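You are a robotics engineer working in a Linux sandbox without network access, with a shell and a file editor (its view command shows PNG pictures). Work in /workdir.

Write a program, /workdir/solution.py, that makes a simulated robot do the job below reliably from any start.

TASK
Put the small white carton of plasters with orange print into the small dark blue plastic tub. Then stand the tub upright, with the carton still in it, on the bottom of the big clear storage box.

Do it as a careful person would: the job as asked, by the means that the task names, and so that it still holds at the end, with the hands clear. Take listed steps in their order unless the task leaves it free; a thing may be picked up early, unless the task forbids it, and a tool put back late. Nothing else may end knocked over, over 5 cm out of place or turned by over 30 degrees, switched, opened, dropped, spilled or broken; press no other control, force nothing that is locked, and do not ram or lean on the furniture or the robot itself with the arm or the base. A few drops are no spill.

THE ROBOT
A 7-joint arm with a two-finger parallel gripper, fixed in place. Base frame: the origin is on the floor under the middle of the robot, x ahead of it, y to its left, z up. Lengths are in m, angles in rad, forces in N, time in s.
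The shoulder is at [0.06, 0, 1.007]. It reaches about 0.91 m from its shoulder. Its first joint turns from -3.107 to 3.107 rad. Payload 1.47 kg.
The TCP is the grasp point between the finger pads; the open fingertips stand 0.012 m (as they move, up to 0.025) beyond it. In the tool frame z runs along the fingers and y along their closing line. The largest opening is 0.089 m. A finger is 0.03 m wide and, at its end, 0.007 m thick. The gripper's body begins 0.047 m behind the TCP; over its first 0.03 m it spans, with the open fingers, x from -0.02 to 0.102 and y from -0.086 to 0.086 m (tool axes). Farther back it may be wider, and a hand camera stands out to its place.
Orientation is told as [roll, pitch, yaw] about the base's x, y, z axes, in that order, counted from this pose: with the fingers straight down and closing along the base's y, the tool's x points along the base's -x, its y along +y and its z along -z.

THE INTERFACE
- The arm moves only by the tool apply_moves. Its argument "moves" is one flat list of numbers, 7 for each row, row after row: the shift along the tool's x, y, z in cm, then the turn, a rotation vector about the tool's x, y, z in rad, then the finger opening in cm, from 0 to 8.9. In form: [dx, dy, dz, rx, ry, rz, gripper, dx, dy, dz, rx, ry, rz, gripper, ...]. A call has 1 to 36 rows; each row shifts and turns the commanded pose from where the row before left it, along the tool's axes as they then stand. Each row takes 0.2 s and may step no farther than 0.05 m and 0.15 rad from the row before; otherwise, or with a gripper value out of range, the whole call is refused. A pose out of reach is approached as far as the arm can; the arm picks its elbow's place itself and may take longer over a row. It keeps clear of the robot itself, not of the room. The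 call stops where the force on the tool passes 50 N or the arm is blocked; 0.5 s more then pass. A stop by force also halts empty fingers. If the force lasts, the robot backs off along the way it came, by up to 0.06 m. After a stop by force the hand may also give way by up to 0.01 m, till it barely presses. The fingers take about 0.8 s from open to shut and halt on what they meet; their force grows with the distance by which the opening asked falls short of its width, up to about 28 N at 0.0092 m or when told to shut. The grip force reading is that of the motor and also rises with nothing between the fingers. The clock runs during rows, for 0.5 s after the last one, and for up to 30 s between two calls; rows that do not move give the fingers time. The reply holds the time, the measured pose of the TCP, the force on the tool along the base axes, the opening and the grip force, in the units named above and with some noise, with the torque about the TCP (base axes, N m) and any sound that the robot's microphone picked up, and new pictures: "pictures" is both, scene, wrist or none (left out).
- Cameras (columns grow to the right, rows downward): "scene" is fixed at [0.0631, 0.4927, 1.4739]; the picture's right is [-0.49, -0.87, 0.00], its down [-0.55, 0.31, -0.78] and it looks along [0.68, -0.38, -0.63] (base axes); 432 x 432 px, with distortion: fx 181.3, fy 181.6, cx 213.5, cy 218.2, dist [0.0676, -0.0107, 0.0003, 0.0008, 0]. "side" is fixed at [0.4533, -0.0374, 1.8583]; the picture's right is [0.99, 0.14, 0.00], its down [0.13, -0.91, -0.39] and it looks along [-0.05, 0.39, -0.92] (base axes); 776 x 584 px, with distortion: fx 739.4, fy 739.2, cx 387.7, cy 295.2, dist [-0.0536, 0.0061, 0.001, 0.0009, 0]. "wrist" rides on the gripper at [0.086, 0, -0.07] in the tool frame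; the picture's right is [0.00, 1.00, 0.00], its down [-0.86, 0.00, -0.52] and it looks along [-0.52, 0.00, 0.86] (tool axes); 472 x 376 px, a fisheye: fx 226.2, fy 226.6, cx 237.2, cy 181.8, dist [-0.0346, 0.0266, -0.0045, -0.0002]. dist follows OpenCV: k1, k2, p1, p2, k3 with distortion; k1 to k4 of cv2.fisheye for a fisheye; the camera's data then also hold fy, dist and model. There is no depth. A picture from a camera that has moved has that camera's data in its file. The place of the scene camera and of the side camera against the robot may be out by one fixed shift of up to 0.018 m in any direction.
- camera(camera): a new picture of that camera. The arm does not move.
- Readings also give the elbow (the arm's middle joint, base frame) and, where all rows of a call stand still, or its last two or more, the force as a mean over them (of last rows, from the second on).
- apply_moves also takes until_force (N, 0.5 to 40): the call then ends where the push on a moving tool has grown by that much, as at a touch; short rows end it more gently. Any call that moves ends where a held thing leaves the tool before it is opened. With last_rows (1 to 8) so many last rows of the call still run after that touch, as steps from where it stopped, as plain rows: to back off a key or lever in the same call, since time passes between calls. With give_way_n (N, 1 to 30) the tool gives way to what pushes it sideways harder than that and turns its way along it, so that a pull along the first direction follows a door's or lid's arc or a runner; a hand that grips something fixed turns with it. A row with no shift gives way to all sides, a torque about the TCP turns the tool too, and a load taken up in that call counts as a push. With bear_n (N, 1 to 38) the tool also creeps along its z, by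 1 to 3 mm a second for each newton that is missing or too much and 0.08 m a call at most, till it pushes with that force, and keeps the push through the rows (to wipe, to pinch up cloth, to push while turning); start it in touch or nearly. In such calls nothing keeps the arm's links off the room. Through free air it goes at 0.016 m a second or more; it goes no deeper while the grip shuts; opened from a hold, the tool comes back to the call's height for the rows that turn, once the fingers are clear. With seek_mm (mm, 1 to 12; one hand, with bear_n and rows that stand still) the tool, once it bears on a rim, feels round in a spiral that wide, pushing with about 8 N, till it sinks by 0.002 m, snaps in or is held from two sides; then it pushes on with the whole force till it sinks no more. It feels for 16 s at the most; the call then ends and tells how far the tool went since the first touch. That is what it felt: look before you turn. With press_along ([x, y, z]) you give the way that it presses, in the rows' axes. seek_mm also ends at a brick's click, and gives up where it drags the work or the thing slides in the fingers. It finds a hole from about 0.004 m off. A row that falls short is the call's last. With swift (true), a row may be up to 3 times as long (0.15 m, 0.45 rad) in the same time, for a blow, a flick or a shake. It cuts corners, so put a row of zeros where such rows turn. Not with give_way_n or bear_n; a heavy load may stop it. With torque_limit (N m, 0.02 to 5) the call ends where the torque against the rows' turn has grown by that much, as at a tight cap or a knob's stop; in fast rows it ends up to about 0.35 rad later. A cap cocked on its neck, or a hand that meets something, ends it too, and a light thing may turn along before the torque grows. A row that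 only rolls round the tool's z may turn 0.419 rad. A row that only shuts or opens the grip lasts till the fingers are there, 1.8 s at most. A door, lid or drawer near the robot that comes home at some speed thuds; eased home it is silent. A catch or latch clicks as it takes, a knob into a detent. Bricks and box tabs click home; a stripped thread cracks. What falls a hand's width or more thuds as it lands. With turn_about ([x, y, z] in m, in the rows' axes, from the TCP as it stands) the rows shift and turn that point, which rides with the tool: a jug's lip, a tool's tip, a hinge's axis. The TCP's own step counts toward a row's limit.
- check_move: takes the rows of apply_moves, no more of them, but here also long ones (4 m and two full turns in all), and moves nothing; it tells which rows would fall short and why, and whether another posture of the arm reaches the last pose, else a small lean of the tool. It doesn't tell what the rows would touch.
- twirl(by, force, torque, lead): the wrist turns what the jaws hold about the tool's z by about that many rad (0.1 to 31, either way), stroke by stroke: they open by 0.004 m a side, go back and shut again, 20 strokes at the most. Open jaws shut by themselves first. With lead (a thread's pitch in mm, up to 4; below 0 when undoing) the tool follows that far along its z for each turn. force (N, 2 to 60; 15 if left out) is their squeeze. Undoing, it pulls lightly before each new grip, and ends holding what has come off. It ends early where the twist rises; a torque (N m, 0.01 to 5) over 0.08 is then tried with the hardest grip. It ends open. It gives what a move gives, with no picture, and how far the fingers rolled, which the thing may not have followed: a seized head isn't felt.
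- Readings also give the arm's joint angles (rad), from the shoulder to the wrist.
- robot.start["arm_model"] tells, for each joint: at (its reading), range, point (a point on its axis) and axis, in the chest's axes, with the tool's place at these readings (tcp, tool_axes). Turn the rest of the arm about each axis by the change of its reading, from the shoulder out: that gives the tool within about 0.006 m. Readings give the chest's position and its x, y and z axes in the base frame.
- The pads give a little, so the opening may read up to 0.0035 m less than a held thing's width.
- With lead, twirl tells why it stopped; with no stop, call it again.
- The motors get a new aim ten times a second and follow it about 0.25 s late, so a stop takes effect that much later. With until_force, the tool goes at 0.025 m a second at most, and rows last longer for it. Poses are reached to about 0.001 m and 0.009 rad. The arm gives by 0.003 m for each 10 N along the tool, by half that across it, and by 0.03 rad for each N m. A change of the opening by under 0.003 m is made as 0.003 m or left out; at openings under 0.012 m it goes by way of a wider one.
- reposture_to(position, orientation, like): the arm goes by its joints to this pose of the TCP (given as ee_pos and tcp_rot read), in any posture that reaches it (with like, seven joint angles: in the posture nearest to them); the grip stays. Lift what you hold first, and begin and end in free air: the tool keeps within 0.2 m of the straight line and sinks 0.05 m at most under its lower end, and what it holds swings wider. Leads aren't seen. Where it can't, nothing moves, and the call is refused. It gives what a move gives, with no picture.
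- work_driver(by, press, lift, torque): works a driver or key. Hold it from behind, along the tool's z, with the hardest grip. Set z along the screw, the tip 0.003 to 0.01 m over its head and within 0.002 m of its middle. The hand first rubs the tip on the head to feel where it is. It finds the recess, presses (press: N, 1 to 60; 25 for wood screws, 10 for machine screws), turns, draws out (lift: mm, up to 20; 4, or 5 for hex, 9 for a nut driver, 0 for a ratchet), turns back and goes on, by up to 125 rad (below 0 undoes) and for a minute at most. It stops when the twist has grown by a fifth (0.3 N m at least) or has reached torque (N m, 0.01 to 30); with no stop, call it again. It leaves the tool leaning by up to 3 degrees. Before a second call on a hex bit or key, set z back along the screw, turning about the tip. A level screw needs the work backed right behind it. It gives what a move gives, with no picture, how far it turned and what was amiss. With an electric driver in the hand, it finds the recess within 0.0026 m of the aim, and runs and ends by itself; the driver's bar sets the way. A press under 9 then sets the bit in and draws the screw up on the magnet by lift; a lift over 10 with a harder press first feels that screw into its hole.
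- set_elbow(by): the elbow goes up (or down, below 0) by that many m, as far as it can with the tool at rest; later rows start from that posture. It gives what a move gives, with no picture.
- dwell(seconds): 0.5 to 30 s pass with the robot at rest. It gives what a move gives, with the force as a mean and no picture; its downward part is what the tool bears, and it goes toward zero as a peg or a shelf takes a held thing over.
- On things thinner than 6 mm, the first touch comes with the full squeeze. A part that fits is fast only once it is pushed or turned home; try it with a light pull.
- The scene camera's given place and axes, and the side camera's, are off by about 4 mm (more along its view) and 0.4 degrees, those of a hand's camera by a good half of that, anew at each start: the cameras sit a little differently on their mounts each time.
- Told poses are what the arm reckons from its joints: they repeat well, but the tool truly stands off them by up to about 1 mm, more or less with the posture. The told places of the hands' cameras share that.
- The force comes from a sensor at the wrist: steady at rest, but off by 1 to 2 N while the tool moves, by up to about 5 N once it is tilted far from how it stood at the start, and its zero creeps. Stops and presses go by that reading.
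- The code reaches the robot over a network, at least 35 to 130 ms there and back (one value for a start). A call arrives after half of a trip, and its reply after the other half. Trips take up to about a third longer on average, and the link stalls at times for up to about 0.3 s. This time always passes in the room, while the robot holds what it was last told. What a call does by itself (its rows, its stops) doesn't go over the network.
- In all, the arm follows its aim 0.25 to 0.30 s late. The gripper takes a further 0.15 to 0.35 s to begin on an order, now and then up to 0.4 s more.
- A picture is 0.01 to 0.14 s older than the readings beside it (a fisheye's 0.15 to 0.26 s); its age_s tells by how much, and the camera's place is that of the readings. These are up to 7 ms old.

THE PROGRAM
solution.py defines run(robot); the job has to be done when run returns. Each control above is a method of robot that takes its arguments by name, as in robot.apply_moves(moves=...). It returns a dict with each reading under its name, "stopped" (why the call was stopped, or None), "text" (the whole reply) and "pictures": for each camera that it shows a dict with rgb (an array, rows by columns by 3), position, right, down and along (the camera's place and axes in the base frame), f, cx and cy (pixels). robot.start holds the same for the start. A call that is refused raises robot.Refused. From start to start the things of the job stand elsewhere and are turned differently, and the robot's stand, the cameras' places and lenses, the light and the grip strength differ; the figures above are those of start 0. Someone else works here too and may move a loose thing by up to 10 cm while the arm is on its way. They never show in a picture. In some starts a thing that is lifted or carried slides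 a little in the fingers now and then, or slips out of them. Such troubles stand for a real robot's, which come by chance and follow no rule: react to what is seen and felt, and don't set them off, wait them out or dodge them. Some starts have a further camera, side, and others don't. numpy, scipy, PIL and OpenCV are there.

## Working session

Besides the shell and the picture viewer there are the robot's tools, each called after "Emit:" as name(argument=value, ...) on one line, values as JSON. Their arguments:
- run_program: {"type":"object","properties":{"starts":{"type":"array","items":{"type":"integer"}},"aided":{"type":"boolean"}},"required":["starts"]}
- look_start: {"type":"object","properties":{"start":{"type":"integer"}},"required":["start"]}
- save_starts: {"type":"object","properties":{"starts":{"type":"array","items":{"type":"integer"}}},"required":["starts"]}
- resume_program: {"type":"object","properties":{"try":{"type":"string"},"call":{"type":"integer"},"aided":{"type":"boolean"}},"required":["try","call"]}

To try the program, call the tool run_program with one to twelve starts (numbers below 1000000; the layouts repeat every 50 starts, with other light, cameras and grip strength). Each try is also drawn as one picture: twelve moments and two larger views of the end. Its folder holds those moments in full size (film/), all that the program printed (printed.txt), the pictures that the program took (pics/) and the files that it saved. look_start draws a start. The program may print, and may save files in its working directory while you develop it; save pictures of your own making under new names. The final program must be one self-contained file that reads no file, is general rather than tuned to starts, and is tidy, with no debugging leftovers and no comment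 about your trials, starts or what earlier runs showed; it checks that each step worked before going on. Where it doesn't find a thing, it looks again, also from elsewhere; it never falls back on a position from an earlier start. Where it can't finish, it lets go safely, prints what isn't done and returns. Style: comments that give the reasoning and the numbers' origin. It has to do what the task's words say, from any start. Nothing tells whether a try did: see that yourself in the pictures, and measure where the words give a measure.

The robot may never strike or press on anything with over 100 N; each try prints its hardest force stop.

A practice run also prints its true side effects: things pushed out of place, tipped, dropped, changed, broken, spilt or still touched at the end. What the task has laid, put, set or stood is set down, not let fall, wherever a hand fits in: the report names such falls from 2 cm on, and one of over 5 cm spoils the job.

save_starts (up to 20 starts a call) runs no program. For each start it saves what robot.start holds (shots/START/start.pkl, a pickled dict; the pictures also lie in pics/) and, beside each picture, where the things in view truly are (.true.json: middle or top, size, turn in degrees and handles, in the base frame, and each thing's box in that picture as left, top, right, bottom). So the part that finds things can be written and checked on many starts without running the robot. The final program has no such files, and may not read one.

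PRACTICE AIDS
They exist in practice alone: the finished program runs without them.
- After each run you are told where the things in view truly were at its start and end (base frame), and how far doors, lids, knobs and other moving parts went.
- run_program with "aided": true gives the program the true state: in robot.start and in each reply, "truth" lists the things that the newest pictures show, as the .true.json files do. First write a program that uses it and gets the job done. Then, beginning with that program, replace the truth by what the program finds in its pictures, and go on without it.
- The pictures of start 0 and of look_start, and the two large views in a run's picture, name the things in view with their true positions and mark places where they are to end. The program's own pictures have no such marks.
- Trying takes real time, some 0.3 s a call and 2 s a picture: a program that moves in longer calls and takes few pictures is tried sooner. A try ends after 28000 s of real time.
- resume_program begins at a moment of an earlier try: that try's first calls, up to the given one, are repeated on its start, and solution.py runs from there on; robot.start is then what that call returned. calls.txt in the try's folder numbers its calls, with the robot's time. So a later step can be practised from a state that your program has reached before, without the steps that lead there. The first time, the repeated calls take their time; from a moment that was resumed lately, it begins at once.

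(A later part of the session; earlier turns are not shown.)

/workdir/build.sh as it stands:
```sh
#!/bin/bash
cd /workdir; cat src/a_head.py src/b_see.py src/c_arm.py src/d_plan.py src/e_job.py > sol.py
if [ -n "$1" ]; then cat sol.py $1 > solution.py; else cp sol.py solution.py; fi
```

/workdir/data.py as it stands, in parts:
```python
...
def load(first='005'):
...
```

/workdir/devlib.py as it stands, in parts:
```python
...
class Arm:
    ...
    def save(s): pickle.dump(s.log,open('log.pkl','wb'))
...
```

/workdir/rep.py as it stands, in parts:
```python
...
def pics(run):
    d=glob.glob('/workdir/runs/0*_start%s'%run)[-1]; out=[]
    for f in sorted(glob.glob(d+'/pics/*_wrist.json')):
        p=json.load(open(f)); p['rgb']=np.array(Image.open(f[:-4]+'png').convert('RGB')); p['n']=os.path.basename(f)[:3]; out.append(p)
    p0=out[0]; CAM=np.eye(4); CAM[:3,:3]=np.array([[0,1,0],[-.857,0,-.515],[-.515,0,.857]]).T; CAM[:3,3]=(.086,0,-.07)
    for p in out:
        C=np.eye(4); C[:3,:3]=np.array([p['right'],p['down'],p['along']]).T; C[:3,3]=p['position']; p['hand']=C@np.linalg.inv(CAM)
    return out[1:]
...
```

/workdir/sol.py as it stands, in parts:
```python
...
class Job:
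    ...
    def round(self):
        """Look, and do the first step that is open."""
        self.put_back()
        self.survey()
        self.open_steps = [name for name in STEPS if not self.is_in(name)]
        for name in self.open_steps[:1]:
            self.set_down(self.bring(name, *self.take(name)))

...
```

Emit:
run_program(starts=[425], aided=true)

```text
start 425: the program ran to its end; ended at 312 s after 99 calls; force stops 0; side effects: none; picture: runs/026_start425/film.png
truly, at the start (base frame, m): box of plasters middle [0.275, 0.185, 0.812], turned 0.0 degrees; small plastic tub middle [0.44, 0.182, 0.805], turned -4.0 degrees; storage box top [0.497, 0.399, 0.764], turned -1.0 degrees; left box latch middle [0.25, 0.402, 0.972], turned to 150.1 degrees (shut 0.0, open 150.0); storage box middle [0.497, 0.399, 0.882], turned -1.0 degrees; face mask middle [0.289, 0.056, 0.774], its own corners [[0.214, 0.055, 0.761], [0.329, 0.13, 0.772], [0.358, -0.009, 0.788], [0.224, 0.03, 0.764]], 100% lying open; face mask middle [0.371, 0.07, 0.772], its own corners [[0.435, 0.11, 0.762], [0.302, 0.122, 0.761], [0.354, -0.024, 0.772], [0.441, 0.092, 0.782]], 100% lying open
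truly, at the end (base frame, m): box of plasters middle [0.48, 0.403, 0.78], turned -1.0 degrees; small plastic tub middle [0.451, 0.403, 0.809], turned -1.0 degrees; storage box top [0.497, 0.4, 0.764], turned -1.0 degrees; left box latch middle [0.249, 0.404, 0.972], turned to 150.1 degrees (shut 0.0, open 150.0); storage box middle [0.497, 0.4, 0.882], turned -1.0 degrees; right box latch middle [0.736, 0.396, 0.968], turned to 176.0 degrees (shut 0.0, open 150.0); storage box lid middle [0.5, 0.653, 0.907], turned -1.0 degrees
truly, parts that move: left box latch turns from 0 (shut) to 150 (open) degrees: 150.1 at the start, 150.1 to 150.1 on the way, 150.1 at the end; right box latch turns from 0 (shut) to 150 (open) degrees: 176 at the start, 176 to 176 on the way, 176 at the end; power strip switch turns from -12 (shut) to 12 (open) degrees: -12 at the start, -12 to -12 on the way, -12 at the end
Setback: dev drop from 0.087
Done: the tub stands in the box with the carton in it.
```

```bash
cd /workdir && grep -E "FIND|CONFIRM|SETBACK|REACH" runs/026_start425/log.txt | cut -c1-110; python - <<'EOF'
import pickle,numpy as np,cv2
from rep import *
P=[e for e in pickle.load(open('runs/026_start425/pics.pkl','rb')) if e['tag'][:3]=='s2_']
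print([(e['tag'],e['reading']['joint angles'][6],np.round(e['hand'][:3,3],2).tolist()) for e in P])
ims=[cv2.resize(e['pic']['rgb'],None,fx=.7,fy=.7,interpolation=cv2.INTER_AREA) for e in P]
Image.fromarray(np.vstack([np.hstack(ims[:3]),np.hstack(ims[3:])]) if len(ims)==6 else np.hstack(ims)).save('v/a.png')
EOF
```

```text
FIND s0_ box 3 True 0.59   -0    3    0  0.2 13s
FIND s0_ tub 3 True 0.77   -1    1    5  2.3 11s
FIND s0_ carton 3 True 0.85   -0    4    0  0.2 12s
CONFIRM near_carton 0.75   -0    5    0  0.3 moved 1
CONFIRM carry_tub 0.74   -4    3    3  2.8 moved 3
FIND s1_ box 3 True 0.59   -1    2    0  0.0 0s
FIND s1_ tub 3 True 0.75   -1    2    5  2.5 1s
FIND s1_ carton 3 True 0.84   -1    3    4  2.7 1s
CONFIRM near_tub 0.66    0   -1    6  3.3 moved 3
SETBACK Setback('dev drop from 0.087')
FIND s2_ box 3 True 0.63   -1    2    0  0.4 0s
FIND s2_ tub 3 True 0.77   -0   -4    9  7.0 1s
FIND s2_ carton 3 False 0.00 none 45s
FIND s2_ carton 6 True 0.81   -1    2   -4  6.2 126s
CONFIRM near_tub 0.73    1   -3   12  7.0 moved 4
CONFIRM carry_box 0.43   -2    0    0  0.1 moved 2
FIND s3_ box 3 True 0.51   -0    2    0  0.5 12s
FIND s3_ tub 3 True 0.80   -0    3    0  0.0 2s
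FIND s3_ carton 3 True 0.80    1    2    1 12.0 1s
[('s2_0', -2.471, [0.36, 0.06, 1.12]), ('s2_1', -2.386, [0.36, 0.24, 1.15]), ('s2_2', -2.491, [0.44, 0.39, 1.15]), ('s2_3', -2.257, [0.35, 0.47, 1.15]), ('s2_4', -2.958, [0.55, 0.18, 1.14]), ('s2_5', -3.06, [0.48, -0.05, 1.14])]
```

View /workdir/v/a.png

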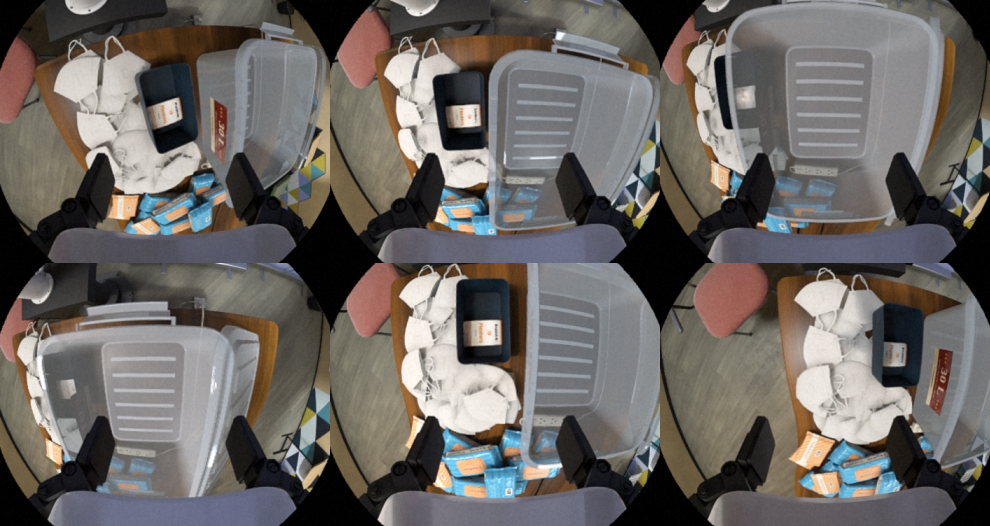

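```bash
cd /workdir && ./build.sh && md5sum solution.py && awk 'length>100{print FILENAME": "FNR}' solution.py; sed -n '/^def strayed/,/^# --.*the arm/p;/^BUMP/,/^    def choose/p' solution.py | grep -v '^$' | sed -n '1,28p;70,125p'
```

```text
7cc49f76b8d3566afbe01dc085c638cc  solution.py
def strayed(name, pose, things):
    """Whether the pose lies farther from the thing's last place than a slide in the hand goes."""
    return name in things and np.linalg.norm((pose - things[name])[:3, 3]) > 0.02
def credit(name, fit, things):
    """More freedom always fits a little better, so a tilt has to earn a tenth more, and so has
    another place."""
    merit, pose = fit
    tilted = np.abs(pose[2, :3]).max() < np.cos(0.01)
    return merit / 1.1 ** sum([tilted, strayed(name, pose, things)])
def locate(name, views, things):
    """The thing's pose as the views show it, or None.
    Where it last was is tried first. If it has left that pose it may lie any way, and a wrong
    way can fit fairly well, so then all are tried.
    """
    shape, fits = SHAPES[name], []
    for rest in [None] * (name in things) + shape.rests:
        for seed in [things[name]] if rest is None else candidates(name, views, rest, things):
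            fits.append(refine(name, views, seed, things, LEVEL))
            if name != "box":
                fits.append(refine(name, views, fits[-1][1], things, TILTED))
        merit, pose = max(fits, key=lambda fit: credit(name, fit, things))
        if merit > shape.sure and (rest is None or name not in things):
            break
    return pose if merit > shape.fair else None
# ------------------------------------------------------------------------------------ the arm
BUMP = 6.0      # well over the force reading's 2 N of wander plus the tub's 1.3 N of weight
FIRM = 9.0      # for setting down: twice what levels a tub that hangs askew in the fingers
PLAY = 0.01     # a thing seen no farther than this from where it was has not been moved
    def find(self, name, views):
        """Look for the thing in the views. Returns whether it was found.
        In few views, clutter or the box's ribs can pass for a half hidden thing. So it takes all
        the look-outs to believe that a thing has left its place.
        """
        pose = locate(name, views, self.things)
        if pose is None or (strayed(name, pose, self.things) and len(views) < len(LOOKOUTS)):
            return False
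        self.things[name] = pose
        return True
    def survey(self):
        """Find the things, each after those that may hide it, from three look-outs or all."""
        names, views = list(SHAPES), []
        for lookout in LOOKOUTS:
            self.go_to(self.arm.drawn_in(lookout))
            if self.arm.opening < WIDE_OPEN:
                self.arm.grip(WIDE_OPEN)    # so the fingers hide least
            views.append(self.look())
            if len(views) in (3, len(LOOKOUTS)):
                names = list(dropwhile(lambda name: self.find(name, views), names))
                if not names:
                    return
        raise Setback(f"the {names[0]} is not to be seen")
    def confirm(self, name):
        """See from close by that the thing is still there, and correct its pose.
        One close view can mislead, in the hand's shadow for instance. So if the survey after a
        doubt has found the thing in its old place, the survey counts.
        """
        before = self.things[name]
        # The tub fills the view, so a few mm of error in the camera's height would spoil its fit.
        merit, pose = refine(name, [self.look()], before, self.things,
                             AFLOAT if name == "tub" else LEVEL)
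        pose[2, 3] = before[2, 3]
        if merit > SHAPES[name].close and apart(before, pose, 0.05) < PLAY:
            self.things[name] = pose
        elif name not in self.doubted or apart(before, self.doubted[name], 0.05) > PLAY:
            self.doubted[name] = before
            raise Setback(f"the {name} seems to have been moved")
    def choose(self, name):
```

Emit:
run_program(starts=[21114,22463,23517,24601,25753,26809,27916,28071,29175,30368])

```text
start 21114: the program ran to its end; ended at 220 s after 71 calls; force stops 0; side effects: none; picture: runs/027_start21114/film.png
truly, at the start (base frame, m): box of plasters middle [0.374, 0.206, 0.812], turned 175.0 degrees; small plastic tub middle [0.54, 0.232, 0.805], turned -4.0 degrees; storage box top [0.597, 0.449, 0.764], turned -1.0 degrees; face mask middle [0.427, -0.007, 0.782], its own corners [[0.51, -0.016, 0.782], [0.403, -0.091, 0.779], [0.358, 0.058, 0.779], [0.493, 0.027, 0.785]], 100% lying open; face mask middle [0.356, 0.003, 0.761], its own corners [[0.293, -0.021, 0.751], [0.412, -0.065, 0.765], [0.391, 0.089, 0.764], [0.287, 0.009, 0.734]], 100% lying open; face mask middle [0.458, 0.015, 0.775], its own corners [[0.397, -0.019, 0.771], [0.534, -0.027, 0.768], [0.48, 0.105, 0.786], [0.381, 0.013, 0.772]], 100% lying open; face mask middle [0.545, 0.021, 0.78], its own corners [[0.538, 0.089, 0.778], [0.619, -0.023, 0.778], [0.477, -0.043, 0.774], [0.518, 0.09, 0.782]], 100% lying open; face mask middle [0.389, 0.106, 0.774], its own corners [[0.314, 0.105, 0.761], [0.429, 0.18, 0.772], [0.458, 0.041, 0.788], [0.324, 0.08, 0.764]], 100% lying open; face mask middle [0.471, 0.12, 0.772], its own corners [[0.535, 0.16, 0.762], [0.402, 0.172, 0.761], [0.454, 0.026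, 0.772], [0.541, 0.142, 0.782]], 100% lying open; face mask middle [0.498, 0.093, 0.763], its own corners [[0.501, 0.169, 0.761], [0.581, 0.064, 0.761], [0.43, 0.026, 0.766], [0.472, 0.166, 0.761]], 100% lying open; face mask middle [0.579, 0.024, 0.776], its own corners [[0.513, 0.058, 0.786], [0.566, -0.061, 0.761], [0.67, 0.051, 0.786], [0.523, 0.079, 0.782]], 100% lying open; face mask middle [0.527, 0.077, 0.771], its own corners [[0.454, 0.068, 0.767], [0.57, 0.152, 0.779], [0.593, 0.011, 0.766], [0.46, 0.044, 0.767]], 100% lying open; face mask middle [0.674, -0.011, 0.794], its own corners [[0.732, 0.02, 0.796], [0.676, -0.092, 0.768], [0.584, 0.012, 0.801], [0.715, 0.058, 0.798]], 100% lying open; face mask middle [0.557, 0.071, 0.765], its own corners [[0.536, -0.001, 0.764], [0.64, 0.089, 0.765], [0.513, 0.155, 0.762], [0.511, 0.013, 0.766]], 100% lying open; face mask middle [0.665, 0.07, 0.796], its own corners [[0.743, 0.043, 0.794], [0.624, -0.004, 0.781], [0.61, 0.149, 0.807], [0.735, 0.078, 0.797]], 100% lying open
truly, at the end (base frame, m): box of plasters middle [0.65, 0.433, 0.819], turned -164.0 degrees; small plastic tub middle [0.613, 0.45, 0.809], turned -1.0 degrees; storage box top [0.597, 0.449, 0.764], turned -1.0 degrees; left box latch middle [0.35, 0.452, 0.972], turned to 150.1 degrees (shut 0.0, open 150.0); storage box middle [0.597, 0.449, 0.882], turned -1.0 degrees; storage box lid middle [0.601, 0.703, 0.907], turned -1.0 degrees; right box latch middle [0.837, 0.446, 0.968], turned to 176.0 degrees (shut 0.0, open 150.0)
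truly, parts that move: left box latch turns from 0 (shut) to 150 (open) degrees: 150.1 at the start, 150.1 to 150.1 on the way, 150.1 at the end; right box latch turns from 0 (shut) to 150 (open) degrees: 176 at the start, 176 to 176 on the way, 176 at the end; power strip switch turns from -12 (shut) to 12 (open) degrees: -12 at the start, -12 to -12 on the way, -12 at the end
Done: the tub stands in the box with the carton in it.

start 22463: the program ran to its end; ended at 214 s after 70 calls; force stops 0; side effects: none; picture: runs/027_start22463/film.png
truly, at the start (base frame, m): box of plasters middle [0.244, 0.236, 0.812], turned -4.0 degrees; small plastic tub middle [0.44, 0.232, 0.805], turned -4.0 degrees; storage box top [0.497, 0.449, 0.764], turned -1.0 degrees; left box latch middle [0.25, 0.452, 0.972], turned to 150.1 degrees (shut 0.0, open 150.0); storage box middle [0.497, 0.449, 0.882], turned -1.0 degrees; face mask middle [0.289, 0.106, 0.774], its own corners [[0.214, 0.105, 0.761], [0.329, 0.18, 0.772], [0.358, 0.041, 0.788], [0.224, 0.08, 0.764]], 100% lying open; face mask middle [0.371, 0.12, 0.772], its own corners [[0.435, 0.16, 0.762], [0.302, 0.172, 0.761], [0.354, 0.026, 0.772], [0.441, 0.142, 0.782]], 100% lying open; face mask middle [0.427, 0.077, 0.771], its own corners [[0.354, 0.068, 0.767], [0.47, 0.152, 0.779], [0.493, 0.011, 0.766], [0.36, 0.044, 0.767]], 100% lying open; face mask middle [0.398, 0.093, 0.763], its own corners [[0.401, 0.169, 0.761], [0.481, 0.064, 0.761], [0.33, 0.026, 0.766], [0.372, 0.166, 0.761]], 100% lying open; face mask middle [0.457, 0.071, 0.765], its own corners [[0.436, -0.001, 0.764], [0.54, 0.089, 0.765], [0.413, 0.155, 0.762], [0.411, 0.013, 0.766]], 100% lying open; face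 mask middle [0.358, 0.015, 0.775], its own corners [[0.297, -0.019, 0.771], [0.434, -0.027, 0.768], [0.38, 0.105, 0.786], [0.281, 0.013, 0.772]], 100% lying open; face mask middle [0.565, 0.07, 0.796], its own corners [[0.643, 0.043, 0.794], [0.524, -0.004, 0.781], [0.51, 0.149, 0.807], [0.635, 0.078, 0.797]], 100% lying open; face mask middle [0.327, -0.007, 0.782], its own corners [[0.41, -0.016, 0.782], [0.303, -0.091, 0.779], [0.258, 0.058, 0.779], [0.393, 0.027, 0.785]], 100% lying open; face mask middle [0.256, 0.003, 0.761], its own corners [[0.193, -0.021, 0.751], [0.312, -0.065, 0.765], [0.291, 0.089, 0.764], [0.187, 0.009, 0.734]], 100% lying open
truly, at the end (base frame, m): box of plasters middle [0.555, 0.43, 0.819], turned -1.0 degrees; small plastic tub middle [0.513, 0.448, 0.809], turned 0.0 degrees; storage box top [0.497, 0.449, 0.764], turned -1.0 degrees; left box latch middle [0.25, 0.452, 0.972], turned to 150.1 degrees (shut 0.0, open 150.0); storage box middle [0.497, 0.449, 0.882], turned -1.0 degrees; right box latch middle [0.737, 0.446, 0.968], turned to 176.0 degrees (shut 0.0, open 150.0); storage box lid middle [0.501, 0.703, 0.907], turned -1.0 degrees; face mask middle [0.63, 0.199, 0.787], its own corners [[0.687, 0.152, 0.78], [0.625, 0.283, 0.804], [0.543, 0.167, 0.787], [0.68, 0.143, 0.782]], 100% lying open
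truly, parts that move: left box latch turns from 0 (shut) to 150 (open) degrees: 150.1 at the start, 150.1 to 150.1 on the way, 150.1 at the end; right box latch turns from 0 (shut) to 150 (open) degrees: 176 at the start, 176 to 176 on the way, 176 at the end; power strip switch turns from -12 (shut) to 12 (open) degrees: -12 at the start, -12 to -12 on the way, -12 at the end
Done: the tub stands in the box with the carton in it.

start 23517: the program ran to its end; ended at 217 s after 70 calls; force stops 0; side effects: none; picture: runs/027_start23517/film.png
truly, at the start (base frame, m): box of plasters middle [0.371, 0.21, 0.812], turned 166.0 degrees; small plastic tub middle [0.54, 0.232, 0.805], turned -4.0 degrees; storage box top [0.597, 0.449, 0.764], turned -1.0 degrees; left box latch middle [0.35, 0.452, 0.972], turned to 150.1 degrees (shut 0.0, open 150.0); face mask middle [0.389, 0.106, 0.774], its own corners [[0.314, 0.105, 0.761], [0.429, 0.18, 0.772], [0.458, 0.041, 0.788], [0.324, 0.08, 0.764]], 100% lying open; face mask middle [0.471, 0.12, 0.772], its own corners [[0.535, 0.16, 0.762], [0.402, 0.172, 0.761], [0.454, 0.026, 0.772], [0.541, 0.142, 0.782]], 100% lying open
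truly, at the end (base frame, m): box of plasters middle [0.65, 0.431, 0.819], turned -164.0 degrees; small plastic tub middle [0.609, 0.448, 0.809], turned -1.0 degrees; storage box top [0.597, 0.449, 0.764], turned -1.0 degrees; left box latch middle [0.35, 0.452, 0.972], turned to 150.1 degrees (shut 0.0, open 150.0); storage box middle [0.597, 0.449, 0.882], turned -1.0 degrees; storage box lid middle [0.601, 0.703, 0.907], turned -1.0 degrees; right box latch middle [0.837, 0.446, 0.968], turned to 176.0 degrees (shut 0.0, open 150.0)
truly, parts that move: left box latch turns from 0 (shut) to 150 (open) degrees: 150.1 at the start, 150.1 to 150.1 on the way, 150.1 at the end; right box latch turns from 0 (shut) to 150 (open) degrees: 176 at the start, 176 to 176 on the way, 176 at the end; power strip switch turns from -12 (shut) to 12 (open) degrees: -12 at the start, -12 to -12 on the way, -12 at the end
Done: the tub stands in the box with the carton in it.

start 24601: the program ran to its end; ended at 211 s after 70 calls; force stops 0; side effects: none; picture: runs/027_start24601/film.png
truly, at the start (base frame, m): box of plasters middle [0.328, 0.272, 0.812], turned -175.0 degrees; small plastic tub middle [0.49, 0.282, 0.805], turned -4.0 degrees; storage box top [0.547, 0.499, 0.764], turned -1.0 degrees; face mask middle [0.377, 0.043, 0.782], its own corners [[0.46, 0.034, 0.782], [0.353, -0.041, 0.779], [0.308, 0.108, 0.779], [0.443, 0.077, 0.785]], 100% lying open; face mask middle [0.408, 0.065, 0.775], its own corners [[0.347, 0.031, 0.771], [0.484, 0.023, 0.768], [0.43, 0.155, 0.786], [0.331, 0.063, 0.772]], 100% lying open; face mask middle [0.495, 0.071, 0.78], its own corners [[0.488, 0.139, 0.778], [0.569, 0.027, 0.778], [0.427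, 0.007, 0.774], [0.468, 0.14, 0.782]], 100% lying open; face mask middle [0.306, 0.053, 0.761], its own corners [[0.243, 0.029, 0.751], [0.362, -0.015, 0.765], [0.341, 0.139, 0.764], [0.237, 0.059, 0.734]], 100% lying open; face mask middle [0.448, 0.143, 0.763], its own corners [[0.451, 0.219, 0.761], [0.531, 0.114, 0.761], [0.38, 0.076, 0.766], [0.422, 0.216, 0.761]], 100% lying open; face mask middle [0.529, 0.074, 0.776], its own corners [[0.463, 0.108, 0.786], [0.516, -0.011, 0.761], [0.62, 0.101, 0.786], [0.473, 0.129, 0.782]], 100% lying open; face mask middle [0.624, 0.039, 0.794], its own corners [[0.682, 0.07, 0.796], [0.626, -0.042, 0.768], [0.534, 0.062, 0.801], [0.665, 0.108, 0.798]], 100% lying open; face mask middle [0.339, 0.156, 0.774], its own corners [[0.264, 0.155, 0.761], [0.379, 0.23, 0.772], [0.408, 0.091, 0.788], [0.274, 0.13, 0.764]], 100% lying open; face mask middle [0.421, 0.17, 0.772], its own corners [[0.485, 0.21, 0.762], [0.352, 0.222, 0.761], [0.404, 0.076, 0.772], [0.491, 0.192, 0.782]], 100% lying open; face mask middle [0.477, 0.127, 0.771], its own corners [[0.404, 0.118, 0.767], [0.52, 0.202, 0.779], [0.543, 0.061, 0.766], [0.41, 0.094, 0.767]], 100% lying open; face mask middle [0.615, 0.12, 0.796], its own corners [[0.693, 0.093, 0.794], [0.574, 0.046, 0.781], [0.56, 0.199, 0.807], [0.685, 0.128, 0.797]], 100% lying open; face mask middle [0.507, 0.121, 0.765], its own corners [[0.486, 0.049, 0.764], [0.59, 0.139, 0.765], [0.463, 0.205, 0.762], [0.461, 0.063, 0.766]], 100% lying open; face mask middle [0.619, 0.039, 0.781], its own corners [[0.564, 0.088, 0.793], [0.6, -0.042, 0.763], [0.711, 0.045, 0.779], [0.595, 0.102, 0.8]], 100% lying open
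truly, at the end (base frame, m): box of plasters middle [0.6, 0.482, 0.819], turned -165.0 degrees; small plastic tub middle [0.561, 0.501, 0.809], turned -1.0 degrees; storage box top [0.547, 0.499, 0.764], turned -1.0 degrees; left box latch middle [0.3, 0.502, 0.972], turned to 150.2 degrees (shut 0.0, open 150.0); storage box middle [0.547, 0.499, 0.882], turned -1.0 degrees; right box latch middle [0.787, 0.496, 0.968], turned to 176.0 degrees (shut 0.0, open 150.0); face mask middle [0.68, 0.249, 0.787], its own corners [[0.737, 0.202, 0.78], [0.675, 0.333, 0.804], [0.593, 0.217, 0.787], [0.73, 0.193, 0.782]], 100% lying open; face mask middle [0.339, 0.156, 0.774], its own corners [[0.264, 0.155, 0.761], [0.379, 0.23, 0.772], [0.408, 0.091, 0.788], [0.274, 0.13, 0.764]], 100% lying open; storage box lid middle [0.551, 0.753, 0.907], turned -1.0 degrees
truly, parts that move: left box latch turns from 0 (shut) to 150 (open) degrees: 150.1 at the start, 150.1 to 150.2 on the way, 150.2 at the end; right box latch turns from 0 (shut) to 150 (open) degrees: 176 at the start, 176 to 176 on the way, 176 at the end; power strip switch turns from -12 (shut) to 12 (open) degrees: -12 at the start, -12 to -12 on the way, -12 at the end
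Done: the tub stands in the box with the carton in it.

start 25753: the program ran to its end; ended at 274 s after 91 calls; force stops 0; side effects: none; picture: runs/027_start25753/film.png
truly, at the start (base frame, m): box of plasters middle [0.362, 0.211, 0.812], turned -9.0 degrees; small plastic tub middle [0.54, 0.232, 0.805], turned -4.0 degrees; storage box top [0.597, 0.449, 0.764], turned -1.0 degrees; left box latch middle [0.35, 0.452, 0.972], turned to 150.1 degrees (shut 0.0, open 150.0); face mask middle [0.389, 0.106, 0.774], its own corners [[0.314, 0.105, 0.761], [0.429, 0.18, 0.772], [0.458, 0.041, 0.788], [0.324, 0.08, 0.764]], 100% lying open; face mask middle [0.471, 0.12, 0.772], its own corners [[0.535, 0.16, 0.762], [0.402, 0.172, 0.761], [0.454, 0.026, 0.772], [0.541, 0.142, 0.782]], 100% lying open
truly, at the end (base frame, m): box of plasters middle [0.671, 0.439, 0.819], turned 9.0 degrees; small plastic tub middle [0.612, 0.453, 0.809], turned -1.0 degrees; storage box top [0.597, 0.449, 0.764], turned -1.0 degrees; left box latch middle [0.35, 0.453, 0.972], turned to 150.2 degrees (shut 0.0, open 150.0); storage box middle [0.597, 0.449, 0.882], turned -1.0 degrees; storage box lid middle [0.601, 0.703, 0.907], turned -1.0 degrees; right box latch middle [0.837, 0.446, 0.968], turned to 176.0 degrees (shut 0.0, open 150.0)
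truly, parts that move: left box latch turns from 0 (shut) to 150 (open) degrees: 150.1 at the start, 150.1 to 150.2 on the way, 150.2 at the end; right box latch turns from 0 (shut) to 150 (open) degrees: 176 at the start, 176 to 176 on the way, 176 at the end; power strip switch turns from -12 (shut) to 12 (open) degrees: -12 at the start, -12 to -12 on the way, -12 at the end
Setback: stopped in row 17: the held thing left the tool; the commanded pose is now the measured one
Done: the tub stands in the box with the carton in it.

start 26809: the program ran to its end; ended at 211 s after 70 calls; force stops 0; side effects: none; picture: runs/027_start26809/film.png
truly, at the start (base frame, m): box of plasters middle [0.327, 0.219, 0.812], turned -176.0 degrees; small plastic tub middle [0.49, 0.232, 0.805], turned -4.0 degrees; storage box top [0.547, 0.449, 0.764], turned -1.0 degrees; face mask middle [0.339, 0.106, 0.774], its own corners [[0.264, 0.105, 0.761], [0.379, 0.18, 0.772], [0.408, 0.041, 0.788], [0.274, 0.08, 0.764]], 100% lying open; face mask middle [0.421, 0.12, 0.772], its own corners [[0.485, 0.16, 0.762], [0.352, 0.172, 0.761], [0.404, 0.026, 0.772], [0.491, 0.142, 0.782]], 100% lying open; face mask middle [0.377, -0.007, 0.782], its own corners [[0.46, -0.016, 0.782], [0.353, -0.091, 0.779], [0.308, 0.058, 0.779], [0.443, 0.027, 0.785]], 100% lying open; face mask middle [0.408, 0.015, 0.775], its own corners [[0.347, -0.019, 0.771], [0.484, -0.027, 0.768], [0.43, 0.105, 0.786], [0.331, 0.013, 0.772]], 100% lying open; face mask middle [0.306, 0.003, 0.761], its own corners [[0.243, -0.021, 0.751], [0.362, -0.065, 0.765], [0.341, 0.089, 0.764], [0.237, 0.009, 0.734]], 100% lying open; left box latch middle [0.3, 0.452, 0.972], turned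 to 150.1 degrees (shut 0.0, open 150.0); face mask middle [0.448, 0.093, 0.763], its own corners [[0.451, 0.169, 0.761], [0.531, 0.064, 0.761], [0.38, 0.026, 0.766], [0.422, 0.166, 0.761]], 100% lying open; face mask middle [0.477, 0.077, 0.771], its own corners [[0.404, 0.068, 0.767], [0.52, 0.152, 0.779], [0.543, 0.011, 0.766], [0.41, 0.044, 0.767]], 100% lying open; face mask middle [0.495, 0.021, 0.78], its own corners [[0.488, 0.089, 0.778], [0.569, -0.023, 0.778], [0.427, -0.043, 0.774], [0.468, 0.09, 0.782]], 100% lying open; face mask middle [0.507, 0.071, 0.765], its own corners [[0.486, -0.001, 0.764], [0.59, 0.089, 0.765], [0.463, 0.155, 0.762], [0.461, 0.013, 0.766]], 100% lying open; face mask middle [0.615, 0.07, 0.796], its own corners [[0.693, 0.043, 0.794], [0.574, -0.004, 0.781], [0.56, 0.149, 0.807], [0.685, 0.078, 0.797]], 100% lying open; face mask middle [0.529, 0.024, 0.776], its own corners [[0.463, 0.058, 0.786], [0.516, -0.061, 0.761], [0.62, 0.051, 0.786], [0.473, 0.079, 0.782]], 100% lying open
truly, at the end (base frame, m): box of plasters middle [0.595, 0.428, 0.819], turned -172.0 degrees; small plastic tub middle [0.561, 0.448, 0.809], turned -1.0 degrees; storage box top [0.547, 0.449, 0.764], turned -1.0 degrees; left box latch middle [0.3, 0.452, 0.972], turned to 150.1 degrees (shut 0.0, open 150.0); storage box middle [0.547, 0.449, 0.882], turned -1.0 degrees; right box latch middle [0.787, 0.446, 0.968], turned to 176.0 degrees (shut 0.0, open 150.0); storage box lid middle [0.551, 0.703, 0.907], turned -1.0 degrees
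truly, parts that move: left box latch turns from 0 (shut) to 150 (open) degrees: 150.1 at the start, 150.1 to 150.1 on the way, 150.1 at the end; right box latch turns from 0 (shut) to 150 (open) degrees: 176 at the start, 176 to 176 on the way, 176 at the end; power strip switch turns from -12 (shut) to 12 (open) degrees: -12 at the start, -12 to -12 on the way, -12 at the end
Done: the tub stands in the box with the carton in it.

start 27916: the program ran to its end; ended at 216 s after 71 calls; force stops 0; side effects: none; picture: runs/027_start27916/film.png
truly, at the start (base frame, m): box of plasters middle [0.242, 0.22, 0.812], turned 171.0 degrees; small plastic tub middle [0.44, 0.232, 0.805], turned -4.0 degrees; storage box top [0.497, 0.449, 0.764], turned -1.0 degrees; left box latch middle [0.25, 0.452, 0.972], turned to 150.1 degrees (shut 0.0, open 150.0); face mask middle [0.289, 0.106, 0.774], its own corners [[0.214, 0.105, 0.761], [0.329, 0.18, 0.772], [0.358, 0.041, 0.788], [0.224, 0.08, 0.764]], 100% lying open; face mask middle [0.371, 0.12, 0.772], its own corners [[0.435, 0.16, 0.762], [0.302, 0.172, 0.761], [0.354, 0.026, 0.772], [0.441, 0.142, 0.782]], 100% lying open; storage box middle [0.497, 0.449, 0.882], turned -1.0 degrees; face mask middle [0.427, 0.077, 0.771], its own corners [[0.354, 0.068, 0.767], [0.47, 0.152, 0.779], [0.493, 0.011, 0.766], [0.36, 0.044, 0.767]], 100% lying open; face mask middle [0.457, 0.071, 0.765], its own corners [[0.436, -0.001, 0.764], [0.54, 0.089, 0.765], [0.413, 0.155, 0.762], [0.411, 0.013, 0.766]], 100% lying open; face mask middle [0.565, 0.07, 0.796], its own corners [[0.643, 0.043, 0.794], [0.524, -0.004, 0.781], [0.51, 0.149, 0.807], [0.635, 0.078, 0.797]], 100% lying open; face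 mask middle [0.398, 0.093, 0.763], its own corners [[0.401, 0.169, 0.761], [0.481, 0.064, 0.761], [0.33, 0.026, 0.766], [0.372, 0.166, 0.761]], 100% lying open; face mask middle [0.358, 0.015, 0.775], its own corners [[0.297, -0.019, 0.771], [0.434, -0.027, 0.768], [0.38, 0.105, 0.786], [0.281, 0.013, 0.772]], 100% lying open; face mask middle [0.603, 0.162, 0.794], its own corners [[0.602, 0.235, 0.799], [0.519, 0.138, 0.797], [0.668, 0.093, 0.793], [0.624, 0.235, 0.796]], 100% lying open; face mask middle [0.63, 0.199, 0.787], its own corners [[0.687, 0.152, 0.78], [0.625, 0.283, 0.804], [0.543, 0.167, 0.787], [0.68, 0.143, 0.782]], 100% lying open; face mask middle [0.586, 0.113, 0.776], its own corners [[0.64, 0.166, 0.779], [0.504, 0.133, 0.777], [0.59, 0.018, 0.767], [0.648, 0.141, 0.781]], 100% lying open; face mask middle [0.615, 0.113, 0.786], its own corners [[0.677, 0.155, 0.778], [0.621, 0.029, 0.785], [0.522, 0.132, 0.79], [0.661, 0.171, 0.778]], 100% lying open
truly, at the end (base frame, m): box of plasters middle [0.555, 0.435, 0.819], turned -164.0 degrees; small plastic tub middle [0.512, 0.45, 0.809], turned -2.0 degrees; storage box top [0.497, 0.449, 0.764], turned -1.0 degrees; left box latch middle [0.25, 0.452, 0.972], turned to 150.1 degrees (shut 0.0, open 150.0); storage box middle [0.497, 0.449, 0.882], turned -1.0 degrees; right box latch middle [0.737, 0.446, 0.968], turned to 176.0 degrees (shut 0.0, open 150.0); storage box lid middle [0.501, 0.703, 0.907], turned -1.0 degrees; face mask middle [0.63, 0.199, 0.787], its own corners [[0.687, 0.152, 0.78], [0.625, 0.283, 0.804], [0.543, 0.167, 0.787], [0.68, 0.143, 0.782]], 100% lying open
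truly, parts that move: left box latch turns from 0 (shut) to 150 (open) degrees: 150.1 at the start, 150.1 to 150.1 on the way, 150.1 at the end; right box latch turns from 0 (shut) to 150 (open) degrees: 176 at the start, 176 to 176 on the way, 176 at the end; power strip switch turns from -12 (shut) to 12 (open) degrees: -12 at the start, -12 to -12 on the way, -12 at the end
Done: the tub stands in the box with the carton in it.

start 28071: the program ran to its end; ended at 218 s after 71 calls; force stops 0; side effects: none; picture: runs/027_start28071/film.png
truly, at the start (base frame, m): box of plasters middle [0.349, 0.277, 0.812], turned 174.0 degrees; small plastic tub middle [0.54, 0.282, 0.805], turned -4.0 degrees; storage box top [0.597, 0.499, 0.764], turned -1.0 degrees; left box latch middle [0.35, 0.502, 0.972], turned to 150.1 degrees (shut 0.0, open 150.0)
truly, at the end (base frame, m): box of plasters middle [0.652, 0.482, 0.819], turned -163.0 degrees; small plastic tub middle [0.612, 0.5, 0.809], turned 0.0 degrees; storage box top [0.597, 0.499, 0.764], turned -1.0 degrees; left box latch middle [0.35, 0.502, 0.972], turned to 150.1 degrees (shut 0.0, open 150.0); storage box middle [0.597, 0.499, 0.882], turned -1.0 degrees; face mask middle [0.389, 0.156, 0.774], its own corners [[0.314, 0.155, 0.761], [0.429, 0.23, 0.772], [0.458, 0.091, 0.788], [0.324, 0.13, 0.764]], 100% lying open; right box latch middle [0.837, 0.496, 0.968], turned to 176.0 degrees (shut 0.0, open 150.0); face mask middle [0.471, 0.17, 0.772], its own corners [[0.535, 0.21, 0.762], [0.402, 0.222, 0.761], [0.454, 0.076, 0.772], [0.541, 0.192, 0.782]], 100% lying open
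truly, parts that move: left box latch turns from 0 (shut) to 150 (open) degrees: 150.1 at the start, 150.1 to 150.1 on the way, 150.1 at the end; right box latch turns from 0 (shut) to 150 (open) degrees: 176 at the start, 176 to 176 on the way, 176 at the end; power strip switch turns from -12 (shut) to 12 (open) degrees: -12 at the start, -12 to -12 on the way, -12 at the end
Done: the tub stands in the box with the carton in it.

start 29175: the program ran to its end; ended at 213 s after 70 calls; force stops 0; side effects: none; picture: runs/027_start29175/film.png
truly, at the start (base frame, m): box of plasters middle [0.275, 0.185, 0.812], turned 0.0 degrees; small plastic tub middle [0.44, 0.182, 0.805], turned -4.0 degrees; storage box top [0.497, 0.399, 0.764], turned -1.0 degrees; face mask middle [0.289, 0.056, 0.774], its own corners [[0.214, 0.055, 0.761], [0.329, 0.13, 0.772], [0.358, -0.009, 0.788], [0.224, 0.03, 0.764]], 100% lying open; face mask middle [0.565, 0.02, 0.796], its own corners [[0.643, -0.007, 0.794], [0.524, -0.054, 0.781], [0.51, 0.099, 0.807], [0.635, 0.028, 0.797]], 100% lying open; face mask middle [0.427, 0.027, 0.771], its own corners [[0.354, 0.018, 0.767], [0.47, 0.102, 0.779], [0.493, -0.039, 0.766], [0.36, -0.006, 0.767]], 100% lying open; face mask middle [0.371, 0.07, 0.772], its own corners [[0.435, 0.11, 0.762], [0.302, 0.122, 0.761], [0.354, -0.024, 0.772], [0.441, 0.092, 0.782]], 100% lying open; face mask middle [0.358, -0.035, 0.775], its own corners [[0.297, -0.069, 0.771], [0.434, -0.077, 0.768], [0.38, 0.055, 0.786], [0.281, -0.037, 0.772]], 100% lying open; face mask middle [0.457, 0.021, 0.765], its own corners [[0.436, -0.051, 0.764], [0.54, 0.039, 0.765], [0.413, 0.105, 0.762], [0.411, -0.037, 0.766]],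 100% lying open; face mask middle [0.398, 0.043, 0.763], its own corners [[0.401, 0.119, 0.761], [0.481, 0.014, 0.761], [0.33, -0.024, 0.766], [0.372, 0.116, 0.761]], 100% lying open; face mask middle [0.445, -0.029, 0.78], its own corners [[0.438, 0.039, 0.778], [0.519, -0.073, 0.778], [0.377, -0.093, 0.774], [0.418, 0.04, 0.782]], 100% lying open; face mask middle [0.603, 0.112, 0.794], its own corners [[0.602, 0.185, 0.799], [0.519, 0.088, 0.797], [0.668, 0.043, 0.793], [0.624, 0.185, 0.796]], 100% lying open; left box latch middle [0.25, 0.402, 0.972], turned to 150.1 degrees (shut 0.0, open 150.0); face mask middle [0.479, -0.026, 0.776], its own corners [[0.413, 0.008, 0.786], [0.466, -0.111, 0.761], [0.57, 0.001, 0.786], [0.423, 0.029, 0.782]], 100% lying open; face mask middle [0.586, 0.063, 0.776], its own corners [[0.64, 0.116, 0.779], [0.504, 0.083, 0.777], [0.59, -0.032, 0.767], [0.648, 0.091, 0.781]], 100% lying open; face mask middle [0.615, 0.063, 0.786], its own corners [[0.677, 0.105, 0.778], [0.621, -0.021, 0.785], [0.522, 0.082, 0.79], [0.661, 0.121, 0.778]], 100% lying open
truly, at the end (base frame, m): box of plasters middle [0.551, 0.371, 0.819], turned 8.0 degrees; small plastic tub middle [0.513, 0.394, 0.809], turned -1.0 degrees; storage box top [0.497, 0.399, 0.764], turned -1.0 degrees; left box latch middle [0.25, 0.402, 0.972], turned to 150.1 degrees (shut 0.0, open 150.0); storage box middle [0.497, 0.399, 0.882], turned -1.0 degrees; right box latch middle [0.737, 0.396, 0.968], turned to 176.0 degrees (shut 0.0, open 150.0); storage box lid middle [0.501, 0.653, 0.907], turned -1.0 degrees
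truly, parts that move: left box latch turns from 0 (shut) to 150 (open) degrees: 150.1 at the start, 150.1 to 150.1 on the way, 150.1 at the end; right box latch turns from 0 (shut) to 150 (open) degrees: 176 at the start, 176 to 176 on the way, 176 at the end; power strip switch turns from -12 (shut) to 12 (open) degrees: -12 at the start, -12 to -12 on the way, -12 at the end
Done: the tub stands in the box with the carton in it.

start 30368: the program ran to its end; ended at 214 s after 71 calls; force stops 0; side effects: none; picture: runs/027_start30368/film.png
truly, at the start (base frame, m): box of plasters middle [0.26, 0.282, 0.812], turned 7.0 degrees; small plastic tub middle [0.44, 0.282, 0.805], turned -4.0 degrees; storage box top [0.497, 0.499, 0.764], turned -1.0 degrees; face mask middle [0.358, 0.065, 0.775], its own corners [[0.297, 0.031, 0.771], [0.434, 0.023, 0.768], [0.38, 0.155, 0.786], [0.281, 0.063, 0.772]], 100% lying open; face mask middle [0.445, 0.071, 0.78], its own corners [[0.438, 0.139, 0.778], [0.519, 0.027, 0.778], [0.377, 0.007, 0.774], [0.418, 0.14, 0.782]], 100% lying open; face mask middle [0.565, 0.12, 0.796], its own corners [[0.643, 0.093, 0.794], [0.524, 0.046, 0.781], [0.51, 0.199, 0.807], [0.635, 0.128, 0.797]], 100% lying open; face mask middle [0.327, 0.043, 0.782], its own corners [[0.41, 0.034, 0.782], [0.303, -0.041, 0.779], [0.258, 0.108, 0.779], [0.393, 0.077, 0.785]], 100% lying open; face mask middle [0.479, 0.074, 0.776], its own corners [[0.413, 0.108, 0.786], [0.466, -0.011, 0.761], [0.57, 0.101, 0.786], [0.423, 0.129, 0.782]], 100% lying open; face mask middle [0.427, 0.127, 0.771], its own corners [[0.354, 0.118, 0.767], [0.47, 0.202, 0.779], [0.493, 0.061, 0.766], [0.36, 0.094, 0.767]], 100% lying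 open; face mask middle [0.574, 0.039, 0.794], its own corners [[0.632, 0.07, 0.796], [0.576, -0.042, 0.768], [0.484, 0.062, 0.801], [0.615, 0.108, 0.798]], 100% lying open; face mask middle [0.398, 0.143, 0.763], its own corners [[0.401, 0.219, 0.761], [0.481, 0.114, 0.761], [0.33, 0.076, 0.766], [0.372, 0.216, 0.761]], 100% lying open; face mask middle [0.289, 0.156, 0.774], its own corners [[0.214, 0.155, 0.761], [0.329, 0.23, 0.772], [0.358, 0.091, 0.788], [0.224, 0.13, 0.764]], 100% lying open; face mask middle [0.371, 0.17, 0.772], its own corners [[0.435, 0.21, 0.762], [0.302, 0.222, 0.761], [0.354, 0.076, 0.772], [0.441, 0.192, 0.782]], 100% lying open; face mask middle [0.457, 0.121, 0.765], its own corners [[0.436, 0.049, 0.764], [0.54, 0.139, 0.765], [0.413, 0.205, 0.762], [0.411, 0.063, 0.766]], 100% lying open; face mask middle [0.256, 0.053, 0.761], its own corners [[0.193, 0.029, 0.751], [0.312, -0.015, 0.765], [0.291, 0.139, 0.764], [0.187, 0.059, 0.734]], 100% lying open; face mask middle [0.581, 0.07, 0.771], its own corners [[0.588, -0.008, 0.761], [0.503, 0.105, 0.775], [0.641, 0.142, 0.782], [0.626, 0.006, 0.762]], 100% lying open
truly, at the end (base frame, m): box of plasters middle [0.556, 0.489, 0.819], turned 16.0 degrees; small plastic tub middle [0.513, 0.503, 0.809], turned -1.0 degrees; storage box top [0.496, 0.5, 0.764], turned -1.0 degrees; left box latch middle [0.249, 0.505, 0.972], turned to 150.2 degrees (shut 0.0, open 150.0); storage box middle [0.496, 0.5, 0.882], turned -1.0 degrees; right box latch middle [0.736, 0.496, 0.968], turned to 176.0 degrees (shut 0.0, open 150.0); face mask middle [0.63, 0.249, 0.787], its own corners [[0.687, 0.202, 0.78], [0.625, 0.333, 0.804], [0.543, 0.217, 0.787], [0.68, 0.193, 0.782]], 100% lying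 open; face mask middle [0.637, 0.27, 0.802], its own corners [[0.566, 0.301, 0.8], [0.647, 0.185, 0.811], [0.726, 0.303, 0.789], [0.59, 0.326, 0.803]], 100% lying open; storage box lid middle [0.5, 0.753, 0.907], turned -1.0 degrees; face mask middle [0.603, 0.212, 0.794], its own corners [[0.602, 0.285, 0.799], [0.519, 0.188, 0.797], [0.668, 0.143, 0.793], [0.624, 0.285, 0.796]], 100% lying open; face mask middle [0.604, 0.247, 0.762], its own corners [[0.549, 0.193, 0.761], [0.571, 0.329, 0.765], [0.698, 0.24, 0.762], [0.58, 0.172, 0.761]], 100% lying open; face mask middle [0.579, 0.2, 0.767], its own corners [[0.533, 0.138, 0.767], [0.668, 0.188, 0.765], [0.549, 0.288, 0.766], [0.515, 0.152, 0.77]], 100% lying open; face mask middle [0.678, 0.262, 0.776], its own corners [[0.688, 0.192, 0.781], [0.593, 0.282, 0.788], [0.736, 0.334, 0.761], [0.711, 0.193, 0.779]], 100% lying open
truly, parts that move: left box latch turns from 0 (shut) to 150 (open) degrees: 150.1 at the start, 150.1 to 150.2 on the way, 150.2 at the end; right box latch turns from 0 (shut) to 150 (open) degrees: 176 at the start, 176 to 176 on the way, 176 at the end; power strip switch turns from -12 (shut) to 12 (open) degrees: -12 at the start, -12 to -12 on the way, -12 at the end
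Done: the tub stands in the box with the carton in it.
```

```bash
cd /workdir; md5sum solution.py runs/027_start25753/solution.py; grep -n -i -E "truth|pickle|open\(|trial|start [0-9]|debug|imwrite|\.save" solution.py; grep -n "print(" solution.py; grep camera runs/027_start25753/calls.txt | awk '{printf "%s@%d ",$1,$2}'; python - <<'EOF'
from rep import *
P=pics(25753); print(len(P))
ims=[cv2.resize(P[i]['rgb'],None,fx=.7,fy=.7,interpolation=cv2.INTER_AREA) for i in (6,8,10,len(P)-1)]
Image.fromarray(np.hstack(ims)).save('v/b.png')
EOF
```

```text
7cc49f76b8d3566afbe01dc085c638cc  solution.py
7cc49f76b8d3566afbe01dc085c638cc  runs/027_start25753/solution.py
981:            print(f"Setback: {setback}")
987:            print("Done: the tub stands in the box with the carton in it.")
992:        print(f"Not done: the {name} was not seen in the {STEPS[name].into}.")
6@9 9@15 12@20 19@61 25@79 34@111 37@116 40@121 47@146 55@166 58@171 61@176 68@202 76@225 85@262 88@268 91@273 17
```

View /workdir/runs/027_start25753/film.png

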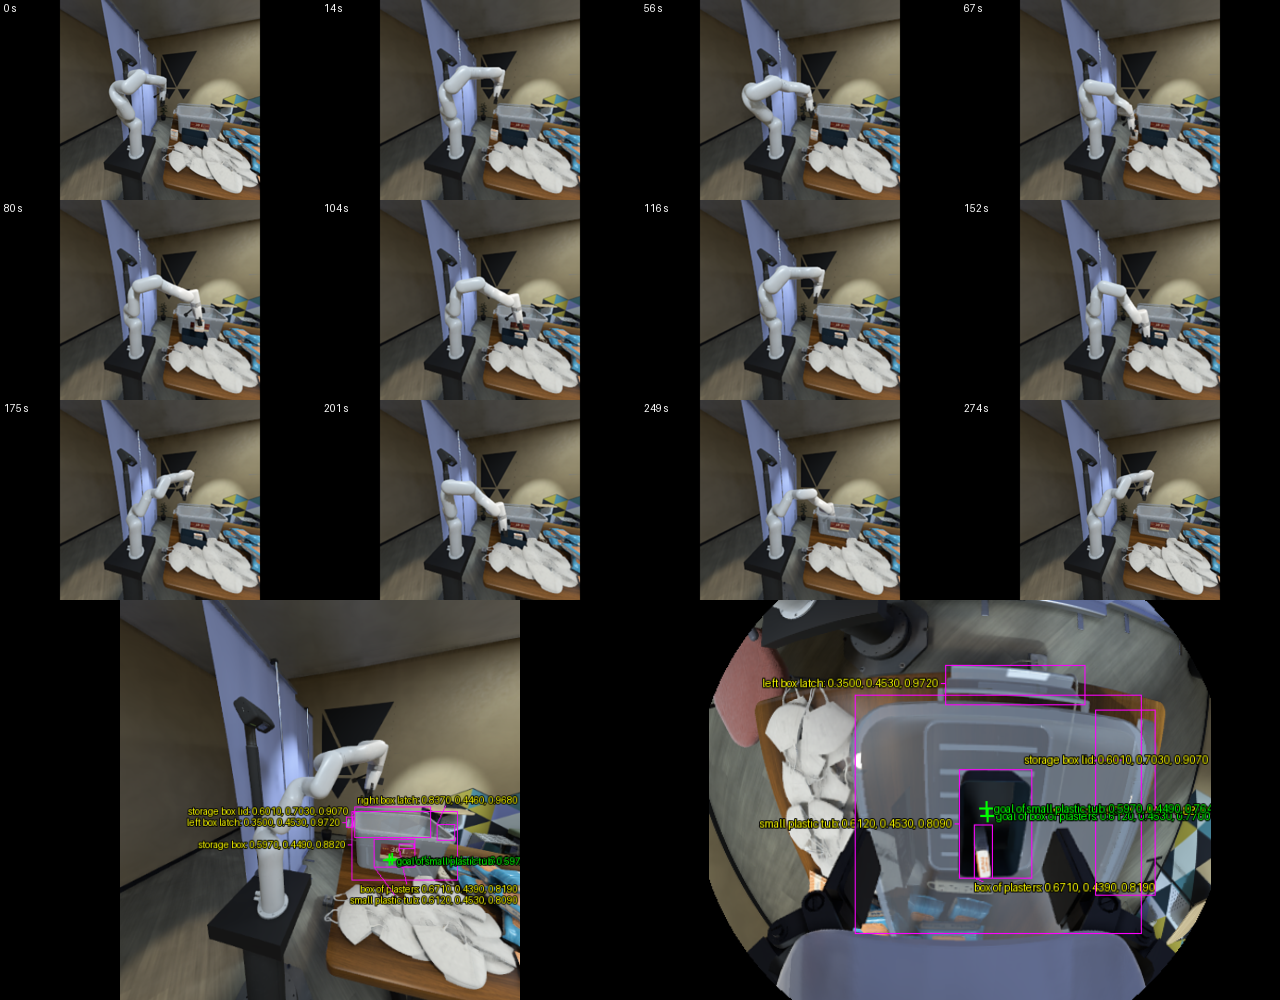

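View /workdir/v/b.png

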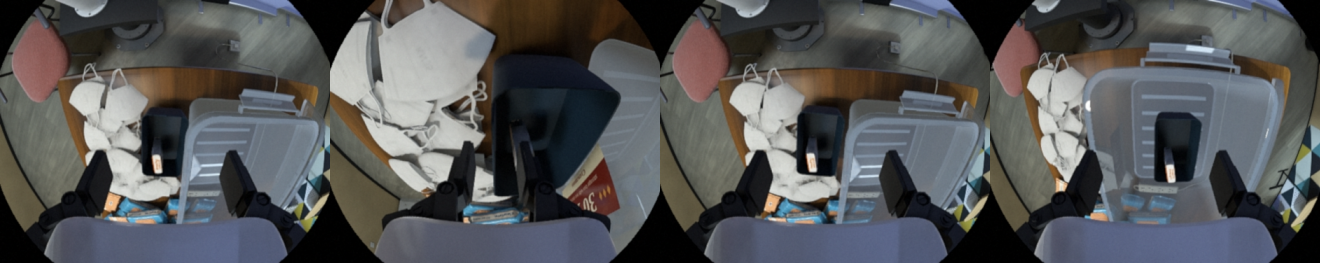

